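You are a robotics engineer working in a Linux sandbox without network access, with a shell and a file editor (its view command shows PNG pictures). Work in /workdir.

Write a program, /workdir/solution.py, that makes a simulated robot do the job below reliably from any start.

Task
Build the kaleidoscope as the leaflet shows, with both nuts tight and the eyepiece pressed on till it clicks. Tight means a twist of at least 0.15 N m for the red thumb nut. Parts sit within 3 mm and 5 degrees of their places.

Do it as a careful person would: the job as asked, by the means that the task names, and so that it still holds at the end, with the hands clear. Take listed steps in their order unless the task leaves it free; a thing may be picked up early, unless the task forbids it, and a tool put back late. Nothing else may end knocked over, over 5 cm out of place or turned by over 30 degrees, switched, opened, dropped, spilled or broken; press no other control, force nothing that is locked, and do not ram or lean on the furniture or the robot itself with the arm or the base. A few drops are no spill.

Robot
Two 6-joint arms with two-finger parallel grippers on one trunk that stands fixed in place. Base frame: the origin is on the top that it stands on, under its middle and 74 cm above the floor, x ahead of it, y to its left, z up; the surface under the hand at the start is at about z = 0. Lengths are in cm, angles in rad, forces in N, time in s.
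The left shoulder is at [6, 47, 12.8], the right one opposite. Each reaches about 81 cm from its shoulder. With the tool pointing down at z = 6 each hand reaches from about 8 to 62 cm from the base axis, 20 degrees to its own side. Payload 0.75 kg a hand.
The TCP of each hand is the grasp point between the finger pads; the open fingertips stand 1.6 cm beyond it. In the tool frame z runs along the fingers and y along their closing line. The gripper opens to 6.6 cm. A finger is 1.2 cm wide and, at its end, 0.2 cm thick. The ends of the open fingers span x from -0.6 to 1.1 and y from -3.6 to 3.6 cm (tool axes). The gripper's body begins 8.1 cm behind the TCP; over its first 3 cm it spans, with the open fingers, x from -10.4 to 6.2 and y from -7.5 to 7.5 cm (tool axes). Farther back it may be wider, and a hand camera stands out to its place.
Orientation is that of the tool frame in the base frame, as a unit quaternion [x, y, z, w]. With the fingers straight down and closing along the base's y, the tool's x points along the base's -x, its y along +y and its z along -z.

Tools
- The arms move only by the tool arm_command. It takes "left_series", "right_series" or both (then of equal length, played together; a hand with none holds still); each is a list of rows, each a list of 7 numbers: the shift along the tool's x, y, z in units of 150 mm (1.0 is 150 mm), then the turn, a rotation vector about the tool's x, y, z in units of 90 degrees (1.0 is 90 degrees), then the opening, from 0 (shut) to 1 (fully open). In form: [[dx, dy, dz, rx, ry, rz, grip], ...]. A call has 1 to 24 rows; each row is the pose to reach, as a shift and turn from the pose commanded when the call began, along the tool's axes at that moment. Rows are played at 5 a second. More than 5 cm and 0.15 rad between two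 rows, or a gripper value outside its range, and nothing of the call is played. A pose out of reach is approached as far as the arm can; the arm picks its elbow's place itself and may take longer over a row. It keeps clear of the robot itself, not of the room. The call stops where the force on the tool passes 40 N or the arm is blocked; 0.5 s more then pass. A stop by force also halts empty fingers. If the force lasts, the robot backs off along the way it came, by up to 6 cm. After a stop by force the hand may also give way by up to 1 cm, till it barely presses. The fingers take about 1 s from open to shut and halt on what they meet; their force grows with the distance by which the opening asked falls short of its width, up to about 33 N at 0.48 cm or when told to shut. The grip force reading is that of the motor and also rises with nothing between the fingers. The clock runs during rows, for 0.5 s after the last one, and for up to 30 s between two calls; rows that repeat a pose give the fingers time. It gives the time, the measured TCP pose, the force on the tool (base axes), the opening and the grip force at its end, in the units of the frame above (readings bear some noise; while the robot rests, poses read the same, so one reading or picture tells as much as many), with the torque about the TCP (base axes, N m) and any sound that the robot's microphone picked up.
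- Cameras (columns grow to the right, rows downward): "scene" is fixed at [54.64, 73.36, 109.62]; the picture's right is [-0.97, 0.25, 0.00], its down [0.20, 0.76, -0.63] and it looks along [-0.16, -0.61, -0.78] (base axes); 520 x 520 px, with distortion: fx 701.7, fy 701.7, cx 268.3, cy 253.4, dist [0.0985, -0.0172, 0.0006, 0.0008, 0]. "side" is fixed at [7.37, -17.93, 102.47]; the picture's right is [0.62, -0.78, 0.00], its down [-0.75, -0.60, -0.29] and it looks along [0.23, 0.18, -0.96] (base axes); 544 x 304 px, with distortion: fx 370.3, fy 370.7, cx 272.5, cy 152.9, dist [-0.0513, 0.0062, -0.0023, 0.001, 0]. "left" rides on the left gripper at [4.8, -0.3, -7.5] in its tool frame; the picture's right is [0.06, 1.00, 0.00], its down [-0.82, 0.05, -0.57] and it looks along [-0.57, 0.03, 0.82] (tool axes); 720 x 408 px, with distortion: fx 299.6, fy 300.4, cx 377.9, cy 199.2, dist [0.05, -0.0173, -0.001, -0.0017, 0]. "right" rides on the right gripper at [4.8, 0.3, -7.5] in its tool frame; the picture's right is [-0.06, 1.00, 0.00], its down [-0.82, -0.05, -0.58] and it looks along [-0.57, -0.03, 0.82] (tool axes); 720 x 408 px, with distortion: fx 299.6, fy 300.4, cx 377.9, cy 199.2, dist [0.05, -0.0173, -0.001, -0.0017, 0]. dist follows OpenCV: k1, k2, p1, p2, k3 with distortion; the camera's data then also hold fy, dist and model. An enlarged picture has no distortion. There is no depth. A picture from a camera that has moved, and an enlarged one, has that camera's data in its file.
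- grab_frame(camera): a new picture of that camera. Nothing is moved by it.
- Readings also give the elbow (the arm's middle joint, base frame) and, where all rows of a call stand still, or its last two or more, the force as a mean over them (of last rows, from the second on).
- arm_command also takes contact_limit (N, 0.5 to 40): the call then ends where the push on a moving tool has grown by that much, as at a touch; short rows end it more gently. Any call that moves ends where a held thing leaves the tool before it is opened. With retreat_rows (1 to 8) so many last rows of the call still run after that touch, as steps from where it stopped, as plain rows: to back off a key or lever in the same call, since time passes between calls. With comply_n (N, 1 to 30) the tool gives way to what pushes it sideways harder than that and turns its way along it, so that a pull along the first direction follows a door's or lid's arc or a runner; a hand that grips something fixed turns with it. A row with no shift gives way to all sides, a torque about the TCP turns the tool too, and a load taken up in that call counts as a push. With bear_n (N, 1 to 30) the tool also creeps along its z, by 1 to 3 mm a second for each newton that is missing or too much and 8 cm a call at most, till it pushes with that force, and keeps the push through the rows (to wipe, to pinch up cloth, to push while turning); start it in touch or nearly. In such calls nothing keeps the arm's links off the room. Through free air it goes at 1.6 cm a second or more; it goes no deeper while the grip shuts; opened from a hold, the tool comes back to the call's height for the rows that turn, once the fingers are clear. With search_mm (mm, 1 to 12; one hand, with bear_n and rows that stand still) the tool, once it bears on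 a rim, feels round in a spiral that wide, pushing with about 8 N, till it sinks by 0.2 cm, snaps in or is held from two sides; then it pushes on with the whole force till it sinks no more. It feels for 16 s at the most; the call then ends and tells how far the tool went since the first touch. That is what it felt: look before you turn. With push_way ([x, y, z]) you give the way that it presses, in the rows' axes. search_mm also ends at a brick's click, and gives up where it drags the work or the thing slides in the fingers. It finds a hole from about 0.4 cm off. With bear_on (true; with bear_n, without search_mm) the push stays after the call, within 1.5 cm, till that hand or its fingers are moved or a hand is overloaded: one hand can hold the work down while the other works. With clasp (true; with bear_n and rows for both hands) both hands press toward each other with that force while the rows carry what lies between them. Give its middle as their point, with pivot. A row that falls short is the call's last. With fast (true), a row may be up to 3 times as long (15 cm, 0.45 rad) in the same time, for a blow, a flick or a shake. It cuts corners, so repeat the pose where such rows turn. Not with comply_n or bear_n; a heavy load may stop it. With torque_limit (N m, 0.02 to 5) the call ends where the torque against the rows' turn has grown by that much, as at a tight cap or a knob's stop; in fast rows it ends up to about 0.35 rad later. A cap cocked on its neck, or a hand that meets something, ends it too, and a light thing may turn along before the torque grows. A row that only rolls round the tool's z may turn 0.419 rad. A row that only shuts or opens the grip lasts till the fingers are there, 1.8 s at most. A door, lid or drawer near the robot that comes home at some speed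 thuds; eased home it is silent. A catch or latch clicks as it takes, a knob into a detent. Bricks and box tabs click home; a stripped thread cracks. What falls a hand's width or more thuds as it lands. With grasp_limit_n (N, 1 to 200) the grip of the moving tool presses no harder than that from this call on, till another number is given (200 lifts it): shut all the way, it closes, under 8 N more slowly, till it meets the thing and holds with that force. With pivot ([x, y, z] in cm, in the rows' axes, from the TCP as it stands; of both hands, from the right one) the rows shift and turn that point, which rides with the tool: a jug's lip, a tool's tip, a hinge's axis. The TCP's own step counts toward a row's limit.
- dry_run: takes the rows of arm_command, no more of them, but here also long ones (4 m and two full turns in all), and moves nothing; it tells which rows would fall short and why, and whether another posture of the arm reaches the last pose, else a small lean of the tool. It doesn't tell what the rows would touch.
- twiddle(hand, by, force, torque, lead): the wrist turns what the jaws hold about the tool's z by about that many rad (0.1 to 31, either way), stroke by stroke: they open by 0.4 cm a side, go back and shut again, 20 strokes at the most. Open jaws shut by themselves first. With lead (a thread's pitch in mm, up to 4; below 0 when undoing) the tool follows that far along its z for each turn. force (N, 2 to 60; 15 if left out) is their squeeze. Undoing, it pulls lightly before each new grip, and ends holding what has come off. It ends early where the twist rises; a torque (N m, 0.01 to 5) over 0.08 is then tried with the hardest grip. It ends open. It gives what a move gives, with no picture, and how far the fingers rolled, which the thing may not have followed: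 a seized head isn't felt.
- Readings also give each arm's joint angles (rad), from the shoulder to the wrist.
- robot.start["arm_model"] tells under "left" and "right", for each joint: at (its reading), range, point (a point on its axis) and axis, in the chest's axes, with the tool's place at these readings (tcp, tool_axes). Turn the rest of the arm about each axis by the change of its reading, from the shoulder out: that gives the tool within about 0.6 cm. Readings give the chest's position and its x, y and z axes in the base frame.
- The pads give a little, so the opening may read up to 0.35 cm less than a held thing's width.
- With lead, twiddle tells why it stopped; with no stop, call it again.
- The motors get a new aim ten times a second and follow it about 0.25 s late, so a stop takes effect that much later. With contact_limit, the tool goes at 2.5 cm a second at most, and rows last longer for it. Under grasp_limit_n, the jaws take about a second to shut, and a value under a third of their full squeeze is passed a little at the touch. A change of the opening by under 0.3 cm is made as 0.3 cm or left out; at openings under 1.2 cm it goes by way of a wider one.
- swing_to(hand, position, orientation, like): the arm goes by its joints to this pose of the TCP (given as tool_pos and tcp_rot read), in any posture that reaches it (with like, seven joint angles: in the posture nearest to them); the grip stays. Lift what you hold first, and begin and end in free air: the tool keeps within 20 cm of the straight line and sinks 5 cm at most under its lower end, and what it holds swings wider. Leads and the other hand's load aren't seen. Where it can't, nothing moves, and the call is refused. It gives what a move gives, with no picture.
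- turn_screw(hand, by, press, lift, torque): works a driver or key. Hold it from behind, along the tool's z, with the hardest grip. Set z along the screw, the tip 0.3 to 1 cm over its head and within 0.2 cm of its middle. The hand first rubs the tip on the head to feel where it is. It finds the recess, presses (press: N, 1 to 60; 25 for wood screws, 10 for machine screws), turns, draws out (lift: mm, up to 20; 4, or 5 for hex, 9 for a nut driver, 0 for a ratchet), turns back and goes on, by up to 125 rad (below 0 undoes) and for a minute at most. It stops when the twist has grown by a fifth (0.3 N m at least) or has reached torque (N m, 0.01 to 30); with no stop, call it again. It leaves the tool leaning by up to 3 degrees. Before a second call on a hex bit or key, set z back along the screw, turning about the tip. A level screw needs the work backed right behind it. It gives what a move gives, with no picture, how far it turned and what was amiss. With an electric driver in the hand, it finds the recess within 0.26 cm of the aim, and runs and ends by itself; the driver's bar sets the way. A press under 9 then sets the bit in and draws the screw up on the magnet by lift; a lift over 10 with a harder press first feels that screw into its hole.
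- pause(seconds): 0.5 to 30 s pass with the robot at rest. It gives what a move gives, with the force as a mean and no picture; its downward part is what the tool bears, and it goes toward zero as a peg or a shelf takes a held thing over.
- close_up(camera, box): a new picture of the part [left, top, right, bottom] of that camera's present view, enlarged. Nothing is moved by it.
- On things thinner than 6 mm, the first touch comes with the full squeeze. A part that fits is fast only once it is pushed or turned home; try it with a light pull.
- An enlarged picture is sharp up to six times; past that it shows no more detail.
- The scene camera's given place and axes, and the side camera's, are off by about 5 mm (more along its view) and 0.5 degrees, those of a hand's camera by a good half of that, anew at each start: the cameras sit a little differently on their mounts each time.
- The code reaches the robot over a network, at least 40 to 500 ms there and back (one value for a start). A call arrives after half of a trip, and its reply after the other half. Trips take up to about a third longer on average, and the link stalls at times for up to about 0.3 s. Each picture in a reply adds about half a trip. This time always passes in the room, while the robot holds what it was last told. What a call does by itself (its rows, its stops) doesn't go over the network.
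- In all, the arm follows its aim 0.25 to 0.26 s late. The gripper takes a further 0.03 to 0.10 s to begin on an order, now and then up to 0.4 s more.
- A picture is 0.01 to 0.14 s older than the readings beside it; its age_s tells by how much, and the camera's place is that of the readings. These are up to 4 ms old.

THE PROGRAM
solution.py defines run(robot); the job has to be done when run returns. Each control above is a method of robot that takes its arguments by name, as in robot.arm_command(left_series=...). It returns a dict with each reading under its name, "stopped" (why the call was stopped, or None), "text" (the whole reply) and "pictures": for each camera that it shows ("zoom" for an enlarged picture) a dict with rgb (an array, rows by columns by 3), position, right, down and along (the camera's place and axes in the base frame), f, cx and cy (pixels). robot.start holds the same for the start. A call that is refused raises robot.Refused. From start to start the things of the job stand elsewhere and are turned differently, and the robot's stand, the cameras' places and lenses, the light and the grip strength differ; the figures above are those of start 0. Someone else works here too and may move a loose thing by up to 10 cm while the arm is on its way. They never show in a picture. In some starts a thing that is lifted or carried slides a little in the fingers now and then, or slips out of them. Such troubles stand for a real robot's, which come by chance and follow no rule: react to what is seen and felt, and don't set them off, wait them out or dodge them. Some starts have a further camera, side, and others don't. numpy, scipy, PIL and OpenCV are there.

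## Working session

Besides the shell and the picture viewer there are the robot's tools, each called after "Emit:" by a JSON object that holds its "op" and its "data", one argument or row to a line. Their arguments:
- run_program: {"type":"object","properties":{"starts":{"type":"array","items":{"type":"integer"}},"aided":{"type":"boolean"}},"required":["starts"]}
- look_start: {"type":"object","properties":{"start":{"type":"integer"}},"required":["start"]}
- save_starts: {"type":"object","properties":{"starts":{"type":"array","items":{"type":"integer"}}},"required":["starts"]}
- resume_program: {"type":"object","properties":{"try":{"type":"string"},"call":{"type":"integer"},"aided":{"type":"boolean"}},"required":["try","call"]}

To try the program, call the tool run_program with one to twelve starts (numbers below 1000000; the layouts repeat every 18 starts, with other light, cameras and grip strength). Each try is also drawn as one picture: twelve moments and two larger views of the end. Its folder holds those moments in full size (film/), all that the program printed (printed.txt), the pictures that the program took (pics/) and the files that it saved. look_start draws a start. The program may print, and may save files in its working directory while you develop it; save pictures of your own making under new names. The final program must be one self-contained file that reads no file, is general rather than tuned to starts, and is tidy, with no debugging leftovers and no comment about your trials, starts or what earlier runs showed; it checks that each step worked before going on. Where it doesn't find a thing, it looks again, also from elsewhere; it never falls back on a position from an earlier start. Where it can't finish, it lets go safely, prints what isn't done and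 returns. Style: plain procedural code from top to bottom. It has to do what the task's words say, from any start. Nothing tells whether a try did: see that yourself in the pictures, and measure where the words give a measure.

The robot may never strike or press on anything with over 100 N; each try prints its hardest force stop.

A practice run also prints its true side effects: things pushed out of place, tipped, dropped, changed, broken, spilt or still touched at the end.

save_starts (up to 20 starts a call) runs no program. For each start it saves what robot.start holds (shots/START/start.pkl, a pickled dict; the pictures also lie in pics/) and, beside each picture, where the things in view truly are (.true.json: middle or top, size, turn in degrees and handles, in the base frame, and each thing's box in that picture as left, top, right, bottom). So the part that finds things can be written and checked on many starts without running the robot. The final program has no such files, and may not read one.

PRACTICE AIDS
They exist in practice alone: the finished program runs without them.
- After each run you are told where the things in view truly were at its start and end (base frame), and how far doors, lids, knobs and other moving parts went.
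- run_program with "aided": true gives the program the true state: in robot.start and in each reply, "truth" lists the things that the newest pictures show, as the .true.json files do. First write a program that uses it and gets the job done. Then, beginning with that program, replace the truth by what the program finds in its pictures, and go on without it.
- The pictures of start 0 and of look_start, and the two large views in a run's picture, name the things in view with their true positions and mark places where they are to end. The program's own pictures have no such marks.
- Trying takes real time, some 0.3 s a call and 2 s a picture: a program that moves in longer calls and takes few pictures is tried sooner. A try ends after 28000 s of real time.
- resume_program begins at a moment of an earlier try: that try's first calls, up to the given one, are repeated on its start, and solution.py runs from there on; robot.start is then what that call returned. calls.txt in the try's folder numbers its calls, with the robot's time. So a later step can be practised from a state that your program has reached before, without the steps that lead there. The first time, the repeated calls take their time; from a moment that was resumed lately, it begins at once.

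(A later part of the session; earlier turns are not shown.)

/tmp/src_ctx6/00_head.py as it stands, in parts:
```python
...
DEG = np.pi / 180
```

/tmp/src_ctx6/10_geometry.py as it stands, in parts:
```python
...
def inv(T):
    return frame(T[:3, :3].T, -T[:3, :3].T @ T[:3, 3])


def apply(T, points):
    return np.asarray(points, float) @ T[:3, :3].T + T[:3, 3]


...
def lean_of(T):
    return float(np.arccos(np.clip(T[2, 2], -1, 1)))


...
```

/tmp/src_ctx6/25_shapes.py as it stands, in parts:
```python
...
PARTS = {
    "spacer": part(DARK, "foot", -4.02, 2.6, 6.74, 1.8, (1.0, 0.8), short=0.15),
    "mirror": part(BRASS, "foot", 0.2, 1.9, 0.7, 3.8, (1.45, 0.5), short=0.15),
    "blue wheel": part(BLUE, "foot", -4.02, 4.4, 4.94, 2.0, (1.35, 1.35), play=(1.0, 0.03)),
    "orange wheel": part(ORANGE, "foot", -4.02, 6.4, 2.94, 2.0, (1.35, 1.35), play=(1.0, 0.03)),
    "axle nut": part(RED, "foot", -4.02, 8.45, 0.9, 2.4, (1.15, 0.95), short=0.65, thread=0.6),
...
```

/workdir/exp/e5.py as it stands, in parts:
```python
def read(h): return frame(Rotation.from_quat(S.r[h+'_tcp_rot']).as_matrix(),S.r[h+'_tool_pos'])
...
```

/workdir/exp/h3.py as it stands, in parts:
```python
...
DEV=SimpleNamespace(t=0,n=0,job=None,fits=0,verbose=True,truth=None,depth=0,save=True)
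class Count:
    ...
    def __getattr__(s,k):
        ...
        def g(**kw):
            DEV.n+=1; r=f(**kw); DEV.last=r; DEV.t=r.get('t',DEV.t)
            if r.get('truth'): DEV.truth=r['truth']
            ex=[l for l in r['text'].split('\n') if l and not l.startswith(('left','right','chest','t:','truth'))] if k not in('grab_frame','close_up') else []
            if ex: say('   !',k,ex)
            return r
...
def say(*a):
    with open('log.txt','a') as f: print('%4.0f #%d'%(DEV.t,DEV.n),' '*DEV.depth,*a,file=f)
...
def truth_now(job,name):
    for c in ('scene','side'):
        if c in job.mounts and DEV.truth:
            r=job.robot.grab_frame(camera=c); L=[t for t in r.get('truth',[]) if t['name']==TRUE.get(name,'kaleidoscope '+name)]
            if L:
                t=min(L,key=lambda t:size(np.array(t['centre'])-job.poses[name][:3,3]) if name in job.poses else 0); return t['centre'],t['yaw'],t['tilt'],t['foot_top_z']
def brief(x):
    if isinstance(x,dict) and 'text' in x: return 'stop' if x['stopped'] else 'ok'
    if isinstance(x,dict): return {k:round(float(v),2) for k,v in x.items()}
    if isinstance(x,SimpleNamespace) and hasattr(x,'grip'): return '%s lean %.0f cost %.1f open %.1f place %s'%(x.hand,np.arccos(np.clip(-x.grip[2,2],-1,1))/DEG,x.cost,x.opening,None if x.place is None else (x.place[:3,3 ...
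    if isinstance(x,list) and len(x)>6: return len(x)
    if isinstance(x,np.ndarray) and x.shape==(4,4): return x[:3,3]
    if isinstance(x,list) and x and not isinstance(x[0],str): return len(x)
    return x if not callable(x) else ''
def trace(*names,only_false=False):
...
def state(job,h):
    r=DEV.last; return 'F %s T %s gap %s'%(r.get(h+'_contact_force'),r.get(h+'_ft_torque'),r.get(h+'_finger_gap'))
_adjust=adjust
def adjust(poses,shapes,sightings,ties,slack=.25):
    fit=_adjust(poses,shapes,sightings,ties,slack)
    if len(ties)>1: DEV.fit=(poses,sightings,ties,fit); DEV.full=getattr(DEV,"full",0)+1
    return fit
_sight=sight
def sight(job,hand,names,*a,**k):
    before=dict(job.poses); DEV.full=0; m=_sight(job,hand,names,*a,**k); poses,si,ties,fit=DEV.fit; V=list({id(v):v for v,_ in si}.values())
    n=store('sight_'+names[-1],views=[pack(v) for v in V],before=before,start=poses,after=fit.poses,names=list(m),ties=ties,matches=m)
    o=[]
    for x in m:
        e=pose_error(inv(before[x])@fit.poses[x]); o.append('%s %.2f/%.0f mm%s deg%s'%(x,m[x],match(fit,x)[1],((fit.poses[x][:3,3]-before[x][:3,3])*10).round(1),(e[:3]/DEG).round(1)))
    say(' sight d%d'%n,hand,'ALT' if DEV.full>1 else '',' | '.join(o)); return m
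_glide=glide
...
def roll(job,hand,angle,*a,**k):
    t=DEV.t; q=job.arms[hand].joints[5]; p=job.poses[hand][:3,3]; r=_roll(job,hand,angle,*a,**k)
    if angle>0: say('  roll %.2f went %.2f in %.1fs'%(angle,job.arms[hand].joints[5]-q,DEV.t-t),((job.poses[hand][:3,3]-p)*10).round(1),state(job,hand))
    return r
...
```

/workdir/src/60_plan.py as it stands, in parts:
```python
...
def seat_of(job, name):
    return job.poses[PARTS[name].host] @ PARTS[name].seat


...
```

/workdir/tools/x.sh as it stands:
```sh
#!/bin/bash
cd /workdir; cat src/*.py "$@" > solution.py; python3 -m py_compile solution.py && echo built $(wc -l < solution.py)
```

```bash
cd /workdir && python3 - <<'E'
s=open('exp/h3.py').read()
s=s.replace("    if len(ties)>1: DEV.fit=(poses,sightings,ties,fit); DEV.full=getattr(DEV,\"full\",0)+1","    if getattr(DEV,'insight',0) and not getattr(DEV,'inrel',0): DEV.fit=(poses,sightings,ties,fit); DEV.full=getattr(DEV,\"full\",0)+1")
s=s.replace("before=dict(job.poses); DEV.full=0; m=_sight(job,hand,names,*a,**k);","before=dict(job.poses); DEV.full=0; DEV.insight=1; m=_sight(job,hand,names,*a,**k); DEV.insight=0;")
s=s.replace("say(' sight d%d'%n,hand,","say(' sight d%d'%n,hand,len(V),")
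s+='''_rel=best_relative
def best_relative(*a):
    DEV.inrel=1; r=_rel(*a); DEV.inrel=0; return r
_sits=sits_right
def sits_right(job,name,held=False):
    r=_sits(job,name,held)
    if held: off=inv(seat_of(job,name))@job.poses[name]; h=np.array([PARTS[name].hold_x,0,PARTS[name].holds[0]]); say('  held_in',name,r,apply(off,h)-h,'lean %.1f'%(lean_of(off)/DEG))
    return r
trace('step_aside','way_as_held',only_false=True)
trace('wring')
'''
s=s.replace("return 'F %s T %s gap %s'","return 'F %s T %s gap %s'")
s=s.replace("if isinstance(x,SimpleNamespace) and hasattr(x,'grip'):","if isinstance(x,SimpleNamespace) and hasattr(x,'hand'):")
s=s.replace("    if angle>0: say('  roll","    if 0<angle<.1: say('  wring went %.1f'%((job.arms[hand].joints[5]-q)/DEG),state(job,hand),'nut',[t and t[1] for t in [truth_now(job,n) for n in ('axle nut' if 'arm' not in job.seats else 'post nut','foot')]])\n    elif angle>0: say('  roll")
s=s.replace("if l and not l.startswith(('left','right','chest','t:','truth'))","if l and not l.startswith(('left','right','chest','t:','truth','stops so far'))")
open('exp/h3.py','w').write(s)
E
tools/x.sh exp/h3.py
```

```text
built 2028
```

Emit:
{"op": "run_program", "data": {
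  "starts": [2,3,4,5,8,9,11,12,13,14],
  "aided": true
}}

```text
start 2: the program ran to its end; ended at 1110 s after 738 calls; force stops 0; side effects: none; picture: runs/021_start2/film.png
truly, at the start (base frame, cm): kaleidoscope foot middle [35.8, -3.7, 6.8], turned -91.0 degrees; round mirror middle [21.3, 14.3, 1.5], turned -12.0 degrees; black spacer middle [29.7, 16.2, 1.9], turned 111.0 degrees; blue glass wheel middle [42.2, 14.6, 2.0], turned -164.0 degrees; orange glass wheel middle [26.2, -30.3, 2.0], turned -104.0 degrees; wooden arm middle [46.6, -16.9, 1.7], turned -91.0 degrees; brass tube middle [37.7, -24.7, 6.4], turned 108.0 degrees; mirror prism middle [47.4, 4.1, 6.9], turned -91.0 degrees; red thumb nut middle [29.1, 10.2, 1.9], turned -127.0 degrees; red thumb nut middle [19.8, 9.0, 1.2], turned 88.0 degrees; black eyepiece middle [23.0, 22.8, 2.2], turned 98.0 degrees; kaleidoscope board middle [47.3, -3.9, 1.6], turned -91.0 degrees; blue glass block middle [35.8, 32.7, 1.1], turned -100.0 degrees; kaleidoscope leaflet middle [62.0, -4.1, 14.3], turned -91.0 degrees; blue glass block middle [27.5, 32.8, 1.1], turned 75.0 degrees; white glass block middle [44.8, 33.3, 1.1], turned -105.0 degrees
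truly, at the end (base frame, cm): kaleidoscope foot middle [35.2, -3.6, 6.8], turned -90.0 degrees; round mirror middle [35.2, -3.9, 3.9], turned 93.0 degrees; black spacer middle [35.2, 0.4, 4.5], turned -145.0 degrees; blue glass wheel middle [35.2, 0.4, 6.4], turned 45.0 degrees; orange glass wheel middle [35.2, 0.4, 8.4], turned 60.0 degrees; wooden arm middle [35.2, -6.8, 10.9], turned -90.0 degrees; brass tube middle [35.2, -3.8, 13.8], turned 136.0 degrees; mirror prism middle [35.2, -3.7, 14.6], turned -77.0 degrees; red thumb nut middle [35.2, 0.4, 10.4], turned -135.0 degrees; red thumb nut middle [35.1, -10.4, 12.5], turned 0.0 degrees; black eyepiece middle [35.2, -3.8, 20.4], turned -56.0 degrees; blue glass block middle [27.5, 32.8, 1.1], turned 75.0 degrees; blue glass block middle [35.8, 32.7, 1.1], turned -100.0 degrees; white glass block middle [44.8, 33.3, 1.1], turned -105.0 degrees; green glass block middle [27.2, 44.3, 1.1], turned -15.0 degrees; blue glass block middle [35.6, 43.5, 1.1], turned -30.0 degrees
The kaleidoscope is built.

start 3: the program ran to its end; ended at 1565 s after 902 calls; force stops 3, the hardest at 48 N; side effects: none; picture: runs/021_start3/film.png
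truly, at the start (base frame, cm): kaleidoscope foot middle [36.0, -9.6, 6.8], turned -90.0 degrees; round mirror middle [23.6, 19.4, 2.0], turned -46.0 degrees; black spacer middle [25.2, 13.8, 1.9], turned -113.0 degrees; blue glass wheel middle [38.6, 9.4, 2.0], turned -90.0 degrees; orange glass wheel middle [29.9, -28.6, 2.0], turned -90.0 degrees; wooden arm middle [47.1, -18.3, 1.7], turned 92.0 degrees; brass tube middle [36.2, -39.4, 6.4], turned 27.0 degrees; mirror prism middle [47.5, -1.7, 6.9], turned -90.0 degrees; red thumb nut middle [27.1, 8.0, 1.9], turned -136.0 degrees; red thumb nut middle [44.5, -34.2, 1.9], turned -148.0 degrees; black eyepiece middle [31.6, 19.1, 2.2], turned 170.0 degrees; kaleidoscope board middle [47.5, -9.7, 1.6], turned -90.0 degrees; blue glass block middle [35.8, 27.7, 1.1], turned -100.0 degrees; blue glass block middle [27.5, 27.8, 1.1], turned 75.0 degrees; white glass block middle [44.8, 28.3, 1.1], turned -105.0 degrees; kaleidoscope leaflet middle [62.2, -9.8, 14.3], turned -90.0 degrees
truly, at the end (base frame, cm): kaleidoscope foot middle [36.0, -9.9, 6.8], turned -91.0 degrees; round mirror middle [36.0, -10.1, 3.9], turned 103.0 degrees; blue glass wheel middle [36.1, -5.9, 6.4], turned -106.0 degrees; orange glass wheel middle [36.0, -5.8, 8.4], turned -76.0 degrees; wooden arm middle [35.9, -13.1, 10.9], turned -91.0 degrees; brass tube middle [36.3, -39.4, 6.4], turned 27.0 degrees; mirror prism middle [47.6, -1.7, 6.9], turned -90.0 degrees; red thumb nut middle [36.0, -5.9, 10.4], turned -152.0 degrees; red thumb nut middle [44.6, -34.2, 1.9], turned -149.0 degrees; black eyepiece middle [31.7, 19.1, 2.2], turned 170.0 degrees; blue glass block middle [27.5, 27.8, 1.1], turned 75.0 degrees; blue glass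 block middle [35.8, 27.7, 1.1], turned -100.0 degrees; white glass block middle [44.8, 28.3, 1.1], turned -105.0 degrees; green glass block middle [27.2, 39.3, 1.1], turned -15.0 degrees; blue glass block middle [35.6, 38.5, 1.1], turned -30.0 degrees; blue glass block middle [43.9, 38.2, 1.1], turned -80.0 degrees
Not done: post nut, tube, prism, eyepiece.

start 4: the program ran to its end; ended at 1142 s after 731 calls; force stops 0; side effects: none; picture: runs/021_start4/film.png
truly, at the start (base frame, cm): kaleidoscope foot middle [36.0, 1.0, 6.8], turned -90.0 degrees; round mirror middle [27.5, 16.0, 2.0], turned -90.0 degrees; black spacer middle [24.8, 28.7, 1.9], turned 86.0 degrees; blue glass wheel middle [38.5, 20.0, 2.0], turned -90.0 degrees; orange glass wheel middle [29.8, -25.7, 2.0], turned 147.0 degrees; wooden arm middle [47.0, -12.0, 1.7], turned -90.0 degrees; brass tube middle [46.9, -2.4, 6.4], turned 84.0 degrees; mirror prism middle [47.5, 9.0, 6.9], turned -90.0 degrees; red thumb nut middle [20.4, -0.8, 1.2], turned -67.0 degrees; red thumb nut middle [21.0, 16.0, 1.2], turned 76.0 degrees; black eyepiece middle [56.4, 29.8, 2.2], turned 81.0 degrees; kaleidoscope board middle [47.5, 1.0, 1.6], turned -90.0 degrees; kaleidoscope leaflet middle [62.2, 1.0, 14.3], turned -90.0 degrees; blue glass block middle [27.5, 37.8, 1.1], turned 75.0 degrees; blue glass block middle [35.8, 37.7, 1.1], turned -100.0 degrees; white glass block middle [44.8, 38.3, 1.1], turned -105.0 degrees
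truly, at the end (base frame, cm): kaleidoscope foot middle [35.3, 1.1, 6.8], turned -89.0 degrees; round mirror middle [35.3, 0.8, 3.9], turned -119.0 degrees; black spacer middle [35.2, 5.0, 4.5], turned 29.0 degrees; blue glass wheel middle [35.2, 5.1, 6.4], turned -104.0 degrees; orange glass wheel middle [35.2, 5.1, 8.4], turned 163.0 degrees; wooden arm middle [35.3, -2.1, 10.9], turned -89.0 degrees; brass tube middle [35.3, 0.8, 13.8], turned 84.0 degrees; mirror prism middle [35.3, 0.8, 14.6], turned -105.0 degrees; red thumb nut middle [35.4, -5.7, 12.5], turned 27.0 degrees; red thumb nut middle [35.2, 5.1, 10.4], turned -12.0 degrees; black eyepiece middle [35.3, 0.8, 20.4], turned 36.0 degrees; blue glass block middle [27.5, 37.8, 1.1], turned 75.0 degrees; blue glass block middle [35.8, 37.7, 1.1], turned -100.0 degrees; white glass block middle [44.8, 38.3, 1.1], turned -105.0 degrees; green glass block middle [27.2, 49.3, 1.1], turned -15.0 degrees; blue glass block middle [35.6, 48.5, 1.1], turned -30.0 degrees
The kaleidoscope is built.

start 5: the program ran to its end; ended at 1198 s after 723 calls; force stops 0; side effects: none; picture: runs/021_start5/film.png
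truly, at the start (base frame, cm): kaleidoscope foot middle [31.0, 1.0, 6.8], turned -90.0 degrees; round mirror middle [27.8, 29.4, 2.0], turned 91.0 degrees; black spacer middle [16.4, 11.9, 0.9], turned 131.0 degrees; blue glass wheel middle [39.1, 25.3, 2.0], turned 176.0 degrees; orange glass wheel middle [18.4, -20.3, 2.0], turned -153.0 degrees; wooden arm middle [42.0, -12.0, 1.7], turned -90.0 degrees; brass tube middle [32.2, -41.0, 2.0], turned 167.0 degrees; mirror prism middle [42.5, 9.0, 6.9], turned -90.0 degrees; red thumb nut middle [40.9, 1.4, 1.9], turned -166.0 degrees; red thumb nut middle [17.8, 4.2, 1.9], turned 168.0 degrees; black eyepiece middle [21.9, 22.3, 2.2], turned 168.0 degrees; kaleidoscope board middle [42.5, 1.0, 1.6], turned -90.0 degrees; kaleidoscope leaflet middle [57.2, 1.0, 14.3], turned -90.0 degrees; blue glass block middle [30.8, 37.7, 1.1], turned -100.0 degrees; white glass block middle [39.8, 38.3, 1.1], turned -105.0 degrees; blue glass block middle [22.5, 37.8, 1.1], turned 75.0 degrees
truly, at the end (base frame, cm): kaleidoscope foot middle [30.2, 0.8, 6.8], turned -94.0 degrees; round mirror middle [30.2, 0.6, 3.9], turned 42.0 degrees; blue glass wheel middle [30.4, 4.8, 6.4], turned 141.0 degrees; orange glass wheel middle [30.4, 4.8, 8.4], turned -160.0 degrees; wooden arm middle [29.9, -2.3, 10.9], turned -94.0 degrees; brass tube middle [30.2, 0.7, 13.8], turned -17.0 degrees; mirror prism middle [30.2, 0.8, 14.6], turned -115.0 degrees; red thumb nut middle [30.4, 4.8, 10.4], turned 131.0 degrees; red thumb nut middle [29.7, -6.0, 12.5], turned 129.0 degrees; black eyepiece middle [30.2, 0.7, 20.4], turned 163.0 degrees; blue glass block middle [22.5, 37.8, 1.1], turned 75.0 degrees; blue glass block middle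 [30.8, 37.7, 1.1], turned -100.0 degrees; white glass block middle [39.8, 38.3, 1.1], turned -105.0 degrees; green glass block middle [22.2, 49.3, 1.1], turned -15.0 degrees; blue glass block middle [30.6, 48.5, 1.1], turned -30.0 degrees; blue glass block middle [39.0, 48.2, 1.1], turned -80.0 degrees
The kaleidoscope is built.

start 8: the program ran to its end; ended at 1593 s after 918 calls; force stops 1, the hardest at 40 N; side effects: none; picture: runs/021_start8/film.png
truly, at the start (base frame, cm): kaleidoscope foot middle [36.0, -9.0, 6.8], turned -90.0 degrees; round mirror middle [27.5, -23.3, 2.0], turned 71.0 degrees; black spacer middle [30.2, 21.9, 0.9], turned -85.0 degrees; blue glass wheel middle [38.5, 10.0, 2.0], turned -90.0 degrees; orange glass wheel middle [30.5, -38.7, 2.0], turned 12.0 degrees; wooden arm middle [47.0, -22.0, 1.7], turned -90.0 degrees; brass tube middle [44.5, -51.1, 2.0], turned -165.0 degrees; mirror prism middle [47.5, -1.0, 6.9], turned -90.0 degrees; red thumb nut middle [40.4, 20.8, 1.9], turned 23.0 degrees; red thumb nut middle [38.6, -25.5, 1.9], turned 8.0 degrees; black eyepiece middle [48.0, 16.5, 2.2], turned -90.0 degrees; kaleidoscope board middle [47.5, -9.0, 1.6], turned -90.0 degrees; blue glass block middle [35.8, 27.7, 1.1], turned -100.0 degrees; blue glass block middle [27.5, 27.8, 1.1], turned 75.0 degrees; white glass block middle [44.8, 28.3, 1.1], turned -105.0 degrees; kaleidoscope leaflet middle [62.2, -9.0, 14.3], turned -90.0 degrees
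truly, at the end (base frame, cm): kaleidoscope foot middle [36.0, -9.2, 6.8], turned -91.0 degrees; round mirror middle [36.0, -9.4, 3.9], turned -78.0 degrees; blue glass wheel middle [36.0, -5.2, 6.4], turned -106.0 degrees; orange glass wheel middle [36.1, -5.2, 8.4], turned 57.0 degrees; wooden arm middle [36.0, -12.4, 10.9], turned -92.0 degrees; brass tube middle [36.1, -9.5, 13.8], turned -46.0 degrees; mirror prism middle [36.1, -9.4, 14.6], turned -91.0 degrees; red thumb nut middle [36.0, -5.2, 10.4], turned 19.0 degrees; red thumb nut middle [35.9, -16.0, 12.5], turned -57.0 degrees; black eyepiece middle [36.1, -9.5, 20.4], turned 162.0 degrees; blue glass block middle [27.5, 27.8, 1.1], turned 75.0 degrees; blue glass block middle [35.8, 27.7, 1.1], turned -100.0 degrees; white glass block middle [44.8, 28.3, 1.1], turned -105.0 degrees; blue glass block middle [35.6, 38.5, 1.1], turned -30.0 degrees; green glass block middle [27.2, 39.3, 1.1], turned -15.0 degrees; blue glass block middle [44.0, 38.2, 1.1], turned -80.0 degrees
The kaleidoscope is built.

start 9: the program ran to its end; ended at 1179 s after 636 calls; force stops 0; side effects: none; picture: runs/021_start9/film.png
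truly, at the start (base frame, cm): kaleidoscope foot middle [31.0, 1.0, 6.8], turned -90.0 degrees; round mirror middle [19.0, 11.7, 2.0], turned -163.0 degrees; black spacer middle [15.3, 27.9, 0.9], turned 90.0 degrees; blue glass wheel middle [34.5, 19.5, 2.0], turned -172.0 degrees; orange glass wheel middle [23.4, -26.9, 2.0], turned -77.0 degrees; wooden arm middle [42.0, -12.0, 1.7], turned -90.0 degrees; brass tube middle [35.0, -21.3, 6.4], turned -59.0 degrees; mirror prism middle [42.5, 9.0, 6.9], turned -90.0 degrees; red thumb nut middle [16.0, 1.7, 1.2], turned 91.0 degrees; red thumb nut middle [16.3, -3.3, 1.2], turned -112.0 degrees; black eyepiece middle [41.1, 30.1, 2.2], turned -147.0 degrees; kaleidoscope board middle [42.5, 1.0, 1.6], turned -90.0 degrees; kaleidoscope leaflet middle [57.2, 1.0, 14.3], turned -90.0 degrees; blue glass block middle [30.8, 37.7, 1.1], turned -100.0 degrees; white glass block middle [39.8, 38.3, 1.1], turned -105.0 degrees; blue glass block middle [22.5, 37.8, 1.1], turned 75.0 degrees
truly, at the end (base frame, cm): kaleidoscope foot middle [30.4, 1.5, 6.8], turned -86.0 degrees; round mirror middle [30.4, 1.3, 3.9], turned -173.0 degrees; blue glass wheel middle [30.1, 5.5, 6.4], turned 175.0 degrees; orange glass wheel middle [30.2, 5.5, 8.4], turned -58.0 degrees; wooden arm middle [30.7, -1.7, 10.9], turned -86.0 degrees; brass tube middle [35.0, -21.3, 6.4], turned -59.0 degrees; mirror prism middle [42.5, 9.0, 6.9], turned -90.0 degrees; red thumb nut middle [30.2, 5.5, 10.4], turned -154.0 degrees; red thumb nut middle [16.4, -6.2, 1.2], turned 130.0 degrees; black eyepiece middle [41.1, 30.1, 2.2], turned -147.0 degrees; blue glass block middle [22.5, 37.8, 1.1], turned 75.0 degrees; blue glass block middle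 [30.8, 37.7, 1.1], turned -100.0 degrees; kaleidoscope board middle [42.5, 1.0, 1.6], turned -90.0 degrees; white glass block middle [39.8, 38.3, 1.1], turned -105.0 degrees; green glass block middle [22.2, 49.3, 1.1], turned -15.0 degrees; blue glass block middle [30.6, 48.5, 1.1], turned -30.0 degrees
Not done: post nut, tube, prism, eyepiece.

start 11: the program ran to its end; ended at 1642 s after 963 calls; force stops 0; side effects: none; picture: runs/021_start11/film.png
truly, at the start (base frame, cm): kaleidoscope foot middle [29.9, 0.5, 6.8], turned -88.0 degrees; round mirror middle [17.1, 11.9, 2.0], turned 17.0 degrees; black spacer middle [27.9, 29.1, 1.9], turned 65.0 degrees; blue glass wheel middle [29.2, 18.1, 2.0], turned 85.0 degrees; orange glass wheel middle [21.2, -25.2, 2.0], turned -61.0 degrees; wooden arm middle [41.3, -12.2, 1.7], turned -88.0 degrees; brass tube middle [45.8, -28.7, 6.4], turned -15.0 degrees; mirror prism middle [41.2, 8.8, 6.9], turned -88.0 degrees; red thumb nut middle [17.2, 1.3, 1.9], turned -165.0 degrees; red thumb nut middle [16.8, 17.5, 1.9], turned 168.0 degrees; black eyepiece middle [43.0, 30.1, 2.2], turned -22.0 degrees; kaleidoscope board middle [41.4, 0.8, 1.6], turned -88.0 degrees; kaleidoscope leaflet middle [56.1, 1.2, 14.3], turned -88.0 degrees; blue glass block middle [30.8, 37.7, 1.1], turned -100.0 degrees; white glass block middle [39.8, 38.3, 1.1], turned -105.0 degrees; blue glass block middle [22.5, 37.8, 1.1], turned 75.0 degrees
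truly, at the end (base frame, cm): kaleidoscope foot middle [29.5, 0.3, 6.8], turned -91.0 degrees; round mirror middle [29.5, 0.0, 3.9], turned 1.0 degrees; blue glass wheel middle [29.6, 4.3, 6.4], turned 73.0 degrees; orange glass wheel middle [29.6, 4.3, 8.4], turned -46.0 degrees; wooden arm middle [29.5, -2.9, 10.9], turned -91.0 degrees; brass tube middle [29.5, 0.1, 13.8], turned 8.0 degrees; mirror prism middle [29.5, 0.1, 14.6], turned -116.0 degrees; red thumb nut middle [29.5, 4.3, 10.4], turned -148.0 degrees; red thumb nut middle [29.4, -6.5, 12.5], turned 132.0 degrees; black eyepiece middle [43.0, 30.1, 2.2], turned -22.0 degrees; blue glass block middle [22.5, 37.8, 1.1], turned 75.0 degrees; blue glass block middle [30.8, 37.7, 1.1], turned -100.0 degrees; white glass block middle [39.8, 38.3, 1.1], turned -105.0 degrees; green glass block middle [22.2, 49.3, 1.1], turned -15.0 degrees; blue glass block middle [30.6, 48.5, 1.1], turned -30.0 degrees; blue glass block middle [38.9, 48.2, 1.1], turned -80.0 degrees
Not done: prism, eyepiece.

start 12: the program ran to its end; ended at 1234 s after 686 calls; force stops 0; side effects: none; picture: runs/021_start12/film.png
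truly, at the start (base frame, cm): kaleidoscope foot middle [30.1, -1.1, 6.8], turned -89.0 degrees; round mirror middle [41.3, -1.2, 2.0], turned 93.0 degrees; black spacer middle [47.4, 29.0, 1.9], turned 43.0 degrees; blue glass wheel middle [32.3, 17.9, 2.0], turned -89.0 degrees; orange glass wheel middle [16.2, -23.6, 1.9], turned -116.0 degrees; wooden arm middle [41.3, -14.0, 1.7], turned -89.0 degrees; brass tube middle [44.4, -26.9, 6.4], turned -151.0 degrees; mirror prism middle [41.5, 7.1, 6.9], turned -89.0 degrees; red thumb nut middle [42.1, 24.7, 1.9], turned -95.0 degrees; red thumb nut middle [42.7, 14.5, 1.9], turned -33.0 degrees; black eyepiece middle [22.6, 24.8, 2.2], turned 171.0 degrees; kaleidoscope board middle [41.6, -0.9, 1.6], turned -89.0 degrees; kaleidoscope leaflet middle [56.3, -0.7, 14.3], turned -89.0 degrees; white glass block middle [39.8, 38.3, 1.1], turned -105.0 degrees; blue glass block middle [30.8, 37.7, 1.1], turned -100.0 degrees; blue glass block middle [22.5, 37.8, 1.1], turned 75.0 degrees
truly, at the end (base frame, cm): kaleidoscope foot middle [31.1, -4.3, 6.8], turned -92.0 degrees; round mirror middle [31.1, -4.5, 3.9], turned 92.0 degrees; blue glass wheel middle [31.3, -0.3, 6.4], turned -106.0 degrees; orange glass wheel middle [31.3, -0.3, 8.4], turned 59.0 degrees; wooden arm middle [41.3, -14.0, 1.7], turned -89.0 degrees; brass tube middle [44.4, -26.9, 6.4], turned -151.0 degrees; mirror prism middle [41.5, 7.1, 6.9], turned -89.0 degrees; red thumb nut middle [31.3, -0.3, 10.4], turned -128.0 degrees; red thumb nut middle [42.7, 14.5, 1.9], turned -33.0 degrees; black eyepiece middle [22.6, 24.8, 2.2], turned 171.0 degrees; blue glass block middle [22.5, 37.8, 1.1], turned 75.0 degrees; blue glass block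 middle [30.8, 37.7, 1.1], turned -100.0 degrees; white glass block middle [39.8, 38.3, 1.1], turned -105.0 degrees; blue glass block middle [30.6, 48.5, 1.1], turned -30.0 degrees; green glass block middle [22.2, 49.3, 1.1], turned -15.0 degrees; blue glass block middle [38.9, 48.2, 1.1], turned -80.0 degrees
Not done: axle nut, arm, post nut, tube, prism, eyepiece.

start 13: the program ran to its end; ended at 1823 s after 997 calls; force stops 0; side effects: none; picture: runs/021_start13/film.png
truly, at the start (base frame, cm): kaleidoscope foot middle [31.0, 1.0, 6.8], turned -90.0 degrees; round mirror middle [42.8, -0.2, 2.0], turned 73.0 degrees; black spacer middle [18.1, 14.2, 1.9], turned 45.0 degrees; blue glass wheel middle [33.5, 20.0, 2.0], turned -90.0 degrees; orange glass wheel middle [25.0, -18.0, 2.0], turned -90.0 degrees; wooden arm middle [42.0, -12.0, 1.7], turned -90.0 degrees; brass tube middle [24.4, -40.2, 2.0], turned -9.0 degrees; mirror prism middle [42.5, 9.0, 6.9], turned -90.0 degrees; red thumb nut middle [19.5, -7.3, 1.9], turned -150.0 degrees; red thumb nut middle [15.4, 8.5, 1.2], turned -89.0 degrees; black eyepiece middle [43.2, 29.5, 2.2], turned -86.0 degrees; kaleidoscope board middle [42.5, 1.0, 1.6], turned -90.0 degrees; kaleidoscope leaflet middle [57.2, 1.0, 14.3], turned -90.0 degrees; blue glass block middle [30.8, 37.7, 1.1], turned -100.0 degrees; blue glass block middle [22.5, 37.8, 1.1], turned 75.0 degrees; white glass block middle [39.8, 38.3, 1.1], turned -105.0 degrees
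truly, at the end (base frame, cm): kaleidoscope foot middle [30.7, 1.5, 6.8], turned -88.0 degrees; round mirror middle [30.8, 1.2, 3.9], turned 58.0 degrees; blue glass wheel middle [30.6, 5.5, 6.4], turned -103.0 degrees; orange glass wheel middle [30.6, 5.5, 8.4], turned -87.0 degrees; wooden arm middle [30.8, -1.8, 10.9], turned -88.0 degrees; brass tube middle [24.4, -40.2, 2.0], turned -10.0 degrees; mirror prism middle [42.5, 9.0, 6.9], turned -90.0 degrees; red thumb nut middle [31.0, -5.3, 12.5], turned -163.0 degrees; red thumb nut middle [30.6, 5.5, 10.4], turned 62.0 degrees; black eyepiece middle [43.2, 29.5, 2.2], turned -86.0 degrees; blue glass block middle [22.5, 37.8, 1.1], turned 75.0 degrees; blue glass block middle [30.8, 37.7, 1.1], turned -100.0 degrees; white glass block middle [39.8, 38.3, 1.1], turned -105.0 degrees; green glass block middle [22.2, 49.3, 1.1], turned -15.0 degrees; blue glass block middle [30.6, 48.5, 1.1], turned -30.0 degrees; blue glass block middle [39.0, 48.2, 1.1], turned -80.0 degrees
Not done: tube, prism, eyepiece.

start 14: the program ran to its end; ended at 1225 s after 755 calls; force stops 0; side effects: none; picture: runs/021_start14/film.png
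truly, at the start (base frame, cm): kaleidoscope foot middle [35.8, -5.1, 6.8], turned -89.0 degrees; round mirror middle [23.8, 8.2, 2.0], turned -46.0 degrees; black spacer middle [27.5, 24.2, 1.9], turned 150.0 degrees; blue glass wheel middle [43.6, 12.6, 2.0], turned -177.0 degrees; orange glass wheel middle [24.2, -24.1, 2.0], turned -163.0 degrees; wooden arm middle [47.0, -17.9, 1.7], turned -89.0 degrees; brass tube middle [52.8, -32.8, 6.4], turned -2.0 degrees; mirror prism middle [47.1, 3.1, 6.9], turned -89.0 degrees; red thumb nut middle [24.7, -10.2, 1.9], turned -2.0 degrees; red thumb nut middle [39.0, -24.0, 1.9], turned -23.0 degrees; black eyepiece middle [44.3, 24.8, 2.2], turned 141.0 degrees; blue glass block middle [35.8, 32.7, 1.1], turned -100.0 degrees; blue glass block middle [27.5, 32.8, 1.1], turned 75.0 degrees; kaleidoscope board middle [47.3, -4.9, 1.6], turned -89.0 degrees; white glass block middle [44.8, 33.3, 1.1], turned -105.0 degrees; kaleidoscope leaflet middle [61.9, -4.6, 14.3], turned -89.0 degrees
truly, at the end (base frame, cm): kaleidoscope foot middle [35.2, -5.3, 6.8], turned -90.0 degrees; round mirror middle [35.2, -5.6, 3.9], turned -60.0 degrees; black spacer middle [35.2, -1.3, 4.5], turned -75.0 degrees; blue glass wheel middle [35.2, -1.3, 6.4], turned -180.0 degrees; orange glass wheel middle [35.2, -1.3, 8.4], turned -148.0 degrees; wooden arm middle [35.2, -8.5, 10.9], turned -90.0 degrees; brass tube middle [35.1, -5.5, 13.8], turned 41.0 degrees; mirror prism middle [35.2, -5.5, 14.6], turned -89.0 degrees; red thumb nut middle [35.2, -1.3, 10.4], turned -4.0 degrees; red thumb nut middle [35.2, -12.1, 12.5], turned -22.0 degrees; black eyepiece middle [35.1, -5.5, 20.4], turned -143.0 degrees; blue glass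 block middle [27.5, 32.8, 1.1], turned 75.0 degrees; blue glass block middle [35.8, 32.7, 1.1], turned -100.0 degrees; white glass block middle [44.8, 33.3, 1.1], turned -105.0 degrees; green glass block middle [27.2, 44.3, 1.1], turned -15.0 degrees; blue glass block middle [35.6, 43.5, 1.1], turned -30.0 degrees
The kaleidoscope is built.
```

```bash
cd /workdir; for s in 2 3 4 5 8 9 11 12 13 14; do echo "== $s"; grep -E "wring|screw_down" runs/021_start$s/log.txt | sed -E "s/.*wring went ([-0-9.]*) F \[[^]]*\] T \[[^,]*,[^,]*, ([-0-9.]*)\].*nut \[([-0-9.A-Za-z]*), ([-0-9.A-Za-z]*)\].*/\2/; s/.*wring [a-z]* -> (.).*/<\1>/; s/.*screw_down (.*) cpu.*/[\1]\n/; s/^0\././; s/^-0\./-./" | tr '\n' ' ' | cut -c1-420; echo; done
```

```text
== 2
.2 .22 .2 .29 <T> [axle nut -> True]  .25 .23 .2 .2 .14 .2 .23 .31 <T> [post nut -> True]  

== 3
.18 .19 .23 .08 .19 .27 <T> [axle nut -> True]  

== 4
.13 .13 .15 .23 .23 .22 .24 .3 <T> [axle nut -> True]  .24 .38 <T> [post nut -> True]  

== 5
.16 .16 .25 .22 .27 <T> [axle nut -> True]  .34 <T> [post nut -> True]  

== 8
.18 .2 .26 <T> [axle nut -> True]  .13 .1 .18 .32 <T> [post nut -> True]  

== 9
.14 .16 .15 .19 .21 .2 .3 <T> [axle nut -> True]  

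== 11
.29 <T> [axle nut -> True]  .2 .19 .19 .19 .11 .2 .31 <T> [post nut -> True]  

== 12
[axle nut -> False]  

== 13
.08 .12 .16 .16 .16 .22 .2 .23 .23 .32 <T> [axle nut -> True]  .16 .24 .31 <T> [post nut -> True]  

== 14
.19 .21 .23 .28 <T> [axle nut -> True]  .13 .16 .29 <T> [post nut -> True]  
```

```bash
cd /workdir && grep -E "wring|screw_down|roll|torque grew" runs/021_start13/log.txt | sed 's/  */ /g; s/ gap [0-9.]*//' | cut -c1-130 | sed -n '5,22p;28,36p'; echo; awk '/insert .* axle nut/{f=1} f' runs/021_start12/log.txt | sed 's/  */ /g; s/ cpu.*//; s/the commanded pose.*//' | grep -v settle | cut -c1-175 | head -48
```

```text
 708 #369 roll 5.60 went 5.58 in 3.5s [-1.2 -0.4 -0.7] F [2.8, -3.8, -0.2] T [-0.1, 0.13, 0.04]
 720 #376 roll 5.60 went 5.58 in 3.6s [-0.8 -0.6 -0.9] F [1.3, 0.2, -0.3] T [-0.16, 0.06, 0.02]
 731 #383 ! arm_command ['stopped in row 13 (left hand): the torque grew by the amount asked; the commanded pose is now the measur
 731 #383 roll 5.60 went 4.28 in 3.2s [ 0.7 -2.5 -0.7] F [0.7, -1.4, 5.0] T [0.25, 0.1, -0.05]
 746 #398 wring went 1.9 F [0.7, -1.9, -0.4] T [-0.12, -0.07, 0.08] nut [83.0, -88.0]
 748 #401 wring went 2.5 F [2.2, -1.3, 0.6] T [-0.08, 0.04, 0.12] nut [81.0, -88.0]
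 750 #404 wring went 2.9 F [1.6, -2.7, 1.2] T [0.01, 0.15, 0.16] nut [79.0, -88.0]
 752 #407 wring went 2.4 F [2.4, -3.4, 0.4] T [0.02, 0.17, 0.16] nut [76.0, -88.0]
 753 #410 wring went 2.8 F [3.3, -4.7, 2.2] T [0.01, 0.15, 0.16] nut [74.0, -88.0]
 755 #413 wring went 2.8 F [2.7, -5.6, 2.9] T [0.03, 0.16, 0.22] nut [71.0, -88.0]
 756 #416 wring went 2.6 F [1.8, -3.4, 0.0] T [-0.01, 0.08, 0.2] nut [69.0, -88.0]
 758 #419 wring went 2.8 F [0.0, -1.9, 0.0] T [-0.14, -0.04, 0.23] nut [67.0, -88.0]
 760 #422 wring went 2.9 F [1.1, -3.7, 0.3] T [0.04, 0.13, 0.23] nut [64.0, -88.0]
 762 #425 wring went 2.6 F [0.5, -1.5, 1.1] T [-0.08, 0.02, 0.32] nut [62.0, -88.0]
 762 #425 wring left -> True cpu 0.3
 765 #431 screw_down axle nut -> True cpu 2.0
 896 #507 roll 5.60 went 5.59 in 3.6s [-0.7 0.5 -1.1] F [2.6, 3.6, 6.0] T [-0.15, 0.11, 0.05]
 909 #514 roll 5.60 went 5.58 in 3.6s [-0.4 -0.2 -1. ] F [2.4, 6.6, 1.0] T [-0.18, -0.1, 0.03]
 980 #560 roll 5.60 went 4.81 in 3.5s [ 0. -0.3 -0.1] F [-1.8, -1.6, 0.0] T [0.12, -0.03, -0.18]
 995 #575 wring went 1.4 F [-0.1, -1.5, 3.0] T [-0.01, -0.04, 0.16] nut [-162.0, -88.0]
 997 #578 wring went 2.5 F [0.1, -1.2, 3.1] T [0.05, 0.0, 0.24] nut [-162.0, -88.0]
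 999 #581 wring went 2.2 F [0.1, -1.4, 2.6] T [0.07, -0.03, 0.31] nut [-163.0, -88.0]
 999 #581 wring right -> True cpu 0.1
1002 #587 screw_down post nut -> True cpu 2.4

 592 #321 insert left axle nut -> True
 592 #323 sight d31 left 2 foot 0.86/151 mm[ 0.3 0. -0.2] deg[ 0. -0. -0.] | axle nut 0.76/28 mm[ 0. -0.1 0.3] deg[ 0.3 -1. -0. ]
 592 #325 is_seated axle nut True [ 0.01 -0.03 0.64] lean 1.0 truth ([30.0, 2.9, 11.0], -127.0, 0, [10.1, 11.8]) foot ([30.1, -1.1, 6.8], -89.0, 0, [1.0, 12.5])
 592 #325 mount_part axle nut -> True
 611 #332 sight d32 left 2 foot 0.83/121 mm[0.4 0.3 0.1] deg[ 0. 0. -0.] | axle nut 0.78/28 mm[ 0.7 -0.8 0.1] deg[ 0.7 1.2 -0. ]
 621 #338 roll 5.60 went 5.59 in 3.4s [-0.2 -0.1 -1. ] F [1.1, -4.4, 6.6] T [-0.04, 0.15, 0.03] gap 2.24
 625 #342 sight d33 left 2 foot 0.83/118 mm[-0.3 -0.1 0.1] deg[ 0. 0.1 -0. ] | axle nut 0.82/29 mm[-0.2 0.2 -1. ] deg[-0. 0.5 -0. ]
 635 #349 roll 5.60 went 5.60 in 3.4s [-0.6 -0.2 -1.1] F [-0.9, -0.2, 4.7] T [-0.27, -0.03, 0.02] gap 2.31
 640 #353 sight d34 left 2 foot 0.83/118 mm[ 0. -0.3 0.2] deg[ 0. -0. 0.] | axle nut 0.82/28 mm[ 0. -0. -0.8] deg[-0.2 0. 0. ]
 647 #357 roll 5.60 went 5.59 in 3.4s [-1.7 0.5 -0.4] F [-1.0, 1.7, -4.8] T [-0.22, 0.01, 0.05] gap 2.28
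 651 #361 sight d35 left 2 foot 0.82/118 mm[-0.7 0.9 -0.3] deg[0. 0. 0.6] | axle nut 0.79/30 mm[-1.1 0.5 -1. ] deg[-0.1 0.4 0.6]
 659 #365 roll 5.60 went 5.59 in 3.4s [-0.4 -0.3 -1.1] F [-2.6, 3.4, 5.1] T [0.01, -0.17, 0.03] gap 2.24
 663 #369 sight d36 left 2 foot 0.83/118 mm[-0.2 0.1 -0. ] deg[-0. 0. -0.] | axle nut 0.81/29 mm[-0.2 0.3 -0.9] deg[-0. -0.1 -0. ]
 670 #373 roll 5.60 went 5.60 in 3.5s [-1.7 0.5 -0.8] F [2.9, -4.6, 0.1] T [0.04, 0.07, 0.03] gap 2.31
 674 #377 sight d37 left 2 foot 0.79/119 mm[-1.2 0.5 0.1] deg[-0.1 -0. 0.6] | axle nut 0.78/29 mm[-1.7 0.2 -0.7] deg[0.3 0. 0.6]
 682 #381 roll 5.60 went 5.58 in 3.4s [-0.8 0.3 -0.8] F [1.3, -2.1, -0.5] T [-0.07, 0.04, 0.0] gap 2.28
 686 #385 sight d38 left 2 foot 0.76/117 mm[-0.3 0.6 0.2] deg[-0. 0. 0.2] | axle nut 0.78/30 mm[-0.7 0.7 -0.7] deg[ 0.3 -1.4 0.2]
 692 #388 ! arm_command ['stopped in row 14 (left hand): the torque grew by the amount asked; 
 692 #388 roll 5.60 went 5.00 in 3.7s [12.9 4.3 -0.1] F [0.3, 3.0, -0.7] T [-0.1, 0.01, -0.02] gap 0.0
 697 #392 sight d39 left 2 foot 0.59/112 mm[ 8.8 -11.4 1.7] deg[-0.1 0.4 -3.6] | axle nut 0.33/29 mm[ 9.4 -9.7 4. ] deg[-5.8 -1.4 -3.6]
 700 #396 sight d40 left 2 foot 0.61/121 mm[ 1.9 -2.5 -1.8] deg[ 0.1 -0.2 -0.1] | axle nut 0.42/28 mm[ 4.4 -0.5 -1.7] deg[-5. 1.6 -0.2]
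 700 #397 LOSE axle nut [30.89 1.96 9.59] truth ([31.3, -0.3, 10.4], -128.0, 0, [9.5, 11.2])
 700 #399 is_seated axle nut False [0. 0. 0.] lean 0.0 truth ([31.3, -0.3, 10.4], -128.0, 0, [9.5, 11.2]) foot ([31.1, -4.3, 6.8], -92.0, 0, [1.0, 12.5])
 700 #399 screw_down axle nut -> False
 731 #414 look_round d41 6
 731 #414 best_pose axle nut 0.44 [31.4 1.74 9.67] lean 3
 756 #428 look_round d42 7
 769 #437 look_round d43 6
 769 #437 best_pose axle nut 0.41 [35.39 -1.16 5.55] lean 117
 782 #446 look_round d44 6
 782 #446 best_pose axle nut 0.10 [29.05 1.73 4.14] lean 11
 802 #458 look_round d45 6
 802 #458 best_pose axle nut 0.40 [27.66 -3.46 6.06] lean 33
 814 #467 look_round d46 6
 814 #467 best_pose axle nut 0.04 [34.61 -3.67 2.2 ] lean 92
 837 #479 look_round d47 6
 837 #479 best_pose axle nut 0.21 [32.84 -9.92 4.78] lean 77
 894 #507 look_round d48 12
 914 #517 look_round d49 5
 914 #517 best_pose axle nut 0.43 [38.62 47.59 0.91] lean 13
 935 #527 look_round d50 5
 935 #527 best_pose axle nut 0.37 [37.68 50.42 0.53] lean 20
 957 #538 look_round d51 6
 957 #538 best_pose axle nut 0.28 [ 34.75 -15.69 1.39] lean 28
 988 #554 look_round d52 8
1010 #566 look_round d53 6
1010 #566 best_pose axle nut 0.38 [31.73 -3.18 9.06] lean 90
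1029 #577 look_round d54 6
```

```bash
cd /workdir && f(){ sed 's/  */ /g; s/ cpu.*//; s/; the commanded pose.*//; s/foot [0-9.]*\/[0-9]* mm[^|]*|//; s/ foot (\[.*//' | grep -v "look_round\|settle True" | cut -c1-$1; }; echo "== 9"; awk '/do_step arm/{f=1} f' runs/021_start9/log.txt | f 150 | head -22; echo "== 13"; awk '/do_step post nut/{f=1} f' runs/021_start13/log.txt | f 150 | head -24;  echo "== 11"; awk '/do_step tube/{f=1} f' runs/021_start11/log.txt | f 230 | grep -v "glide err" | head -24
```

```text
== 9
 988 #504 do_step arm -> True
 998 #506 plan_move post nut -> right lean 0 cost 2.1 open 4.1 place None
1005 #509 sight d48 right 1 post nut 0.69/13 mm[-1. 2.1 -0.9] deg[ 4.4 -5.3 -9.7]
1013 #514 pick_up post nut right lean 0 cost 2.1 open 4.1 place None -> True
1013 #514 travel right [31.4 -4.66 16.6 ] -> False
1013 #514 insert right post nut -> False
1013 #514 travel right [14.14 -5.52 4.8 ] -> False
1013 #514 put_down right post nut [14. -6. 0.] 4.1 -> None
1013 #514 travel right [14.14 4.48 4.8 ] -> False
1013 #514 put_down right post nut [14. 4. 0.] 4.1 -> None
1013 #514 way_as_held right [10. 14. 0.] 3.5 -> None
1013 #514 travel right [ 10.01 -15.5 4.8 ] -> False
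1013 #514 put_down right post nut [ 10. -16. 0.] 4.1 -> None
1013 #514 travel right [ 22.26 -15.57 5.8 ] -> False
1013 #514 put_down right post nut [ 22. -16. 1.] 4.1 -> None
1013 #514 way_as_held right [13.1 -6. 1.2] 3.5 -> None
1013 #514 way_as_held right [13.36 -6.64 1.2 ] 3.5 -> None
1013 #514 way_as_held right [14. -6.9 1.2] 3.5 -> None
1013 #514 way_as_held right [14.64 -6.64 1.2 ] 3.5 -> None
1013 #514 way_as_held right [14.9 -6. 1.2] 3.5 -> None
1013 #514 way_as_held right [14.64 -5.36 1.2 ] 3.5 -> None
1013 #514 way_as_held right [14. -5.1 1.2] 3.5 -> None
== 13
1002 #587 do_step post nut -> True
1014 #591 plan_move tube -> right lean 60 cost 3.0 open 5.3 place None
1026 #595 sight d59 right 1 tube 0.80/36 mm[ 1. -0.9 1. ] deg[-0.2 -0.3 -0. ]
1033 #601 settle False 5 [-1.3 -2. 5.7]
1036 #604 LOSE tube [ 25.45 -34.71 2.6 ] truth ([24.4, -40.2, 2.0], -9.0, 93, [-1.4, 5.4])
1036 #604 pick_up tube right lean 60 cost 3.0 open 5.3 place None -> False
1094 #631 best_pose tube 0.83 [ 24.77 -40. 2.13] lean 93
1094 #631 search_for tube -> True
1094 #631 plan_move tube -> right lean 60 cost 3.1 open 5.3 place None
1105 #635 sight d62 right 1 tube 0.81/36 mm[ 1.2 -0.7 1.6] deg[-0.1 -0.2 -0. ]
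1113 #641 settle False 5 [-0.9 0.5 5.3]
1116 #644 LOSE tube [ 25.44 -34.7 2.6 ] truth ([24.4, -40.2, 2.0], -9.0, 93, [-1.4, 5.4])
1116 #644 pick_up tube right lean 60 cost 3.1 open 5.3 place None -> False
1173 #671 best_pose tube 0.83 [ 24.76 -39.95 2.17] lean 93
1173 #671 search_for tube -> True
1173 #671 plan_move tube -> right lean 60 cost 3.8 open 5.3 place None
1178 #673 sight d65 right 1 tube 0.79/35 mm[ 1.3 -2.3 0.7] deg[-0.2 0.7 0. ]
1186 #679 settle False 5 [-2.1 0.6 5.5]
1189 #682 LOSE tube [ 25.44 -34.82 2.56] truth ([24.4, -40.2, 2.0], -9.0, 93, [-1.4, 5.4])
1189 #682 pick_up tube right lean 60 cost 3.8 open 5.3 place None -> False
1241 #708 best_pose tube 0.83 [ 24.77 -39.95 2.19] lean 93
1241 #708 search_for tube -> True
1241 #708 plan_move tube -> right lean 60 cost 3.3 open 5.3 place None
1252 #712 sight d68 right 1 tube 0.81/36 mm[ 1.3 -1. 0.9] deg[-0. -0.2 -0. ]
== 11
 977 #612 do_step tube -> True
 987 #615 plan_move prism -> left lean 30 cost 2.0 open 4.6 place None
 990 #617 sight d62 left 1 prism 0.72/26 mm[-0.5 1.1 -0.2] deg[0.4 0.5 0.1]
 995 #620 pick_up prism left lean 30 cost 2.0 open 4.6 place None -> True
1006 #626 sight d63 left 3  arm 0.75/79 mm[-0.3 0.7 -0.4] deg[ 0.1 -0. -0.1] | tube 0.75/80 mm[-1. -0.6 0.4] deg[-0.5 1.1 -0.1] | prism 0.71/109 mm[0. 0.3 0.5] deg[-0.7 0.2 -0.6]
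1031 #645 sight d64 left 3  arm 0.81/85 mm[ 1.7 -0.3 -0. ] deg[0.4 0.2 0.5] | tube 0.84/93 mm[ 2.8 -0.4 -0.8] deg[ 0.2 -1.1 0.5] | prism 0.74/44 mm[ 0.4 1.6 -1.1] deg[0.9 0.7 0.8]
1031 #645 held_in prism True [0.19 0.07 1.06] lean 1.1
1035 #647 insert left prism -> True
1035 #649 sight d65 left 2  arm 0.82/46 mm[-0.1 0.1 0.4] deg[-0.1 0.1 -0.1] | tube 0.85/55 mm[0.3 0.1 0.3] deg[-0.1 -0.2 -0.2] | prism 0.68/25 mm[-8.7 3. 1.7] deg[-0.2 4. -3.1]
1035 #651 is_seated prism False [-0.65 0.69 0.14] lean 4.2 truth ([29.5, 0.1, 14.6], -109.0, 0, [8.7, 20.5])
1044 #654 plan_move prism -> left lean 30 cost 2.3 open 4.6 place None
1048 #656 sight d66 left 1 prism 0.67/12 mm[ 0.1 -0.6 -1.1] deg[ 0.1 0.1 -2.3]
1055 #662 LOSE prism [28.79 0.06 8.78] truth ([29.5, 0.1, 14.6], -116.0, 0, [8.7, 20.5])
1055 #662 pick_up prism left lean 30 cost 2.3 open 4.6 place None -> False
1068 #673 best_pose prism 0.52 [28.77 -0.67 14.64] lean 9
1104 #695 best_pose prism 0.32 [41.23 8.91 6.56] lean 177
1120 #705 best_pose prism 0.33 [37.77 4.96 1.91] lean 104
1135 #714 best_pose prism 0.38 [36.52 8.72 2.66] lean 85
1159 #726 best_pose prism 0.38 [40.9 8.63 8.54] lean 175
1180 #737 best_pose prism 0.37 [46.22 8. 1.68] lean 106
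1251 #774 best_pose prism 0.42 [40.94 8.68 7.39] lean 175
1270 #785 best_pose prism 0.33 [31.66 -8.81 1.98] lean 101
1319 #801 best_pose prism 0.24 [-8.76 42.26 2.23] lean 92
1337 #811 best_pose prism 0.46 [35.44 -1.11 2.23] lean 90
```

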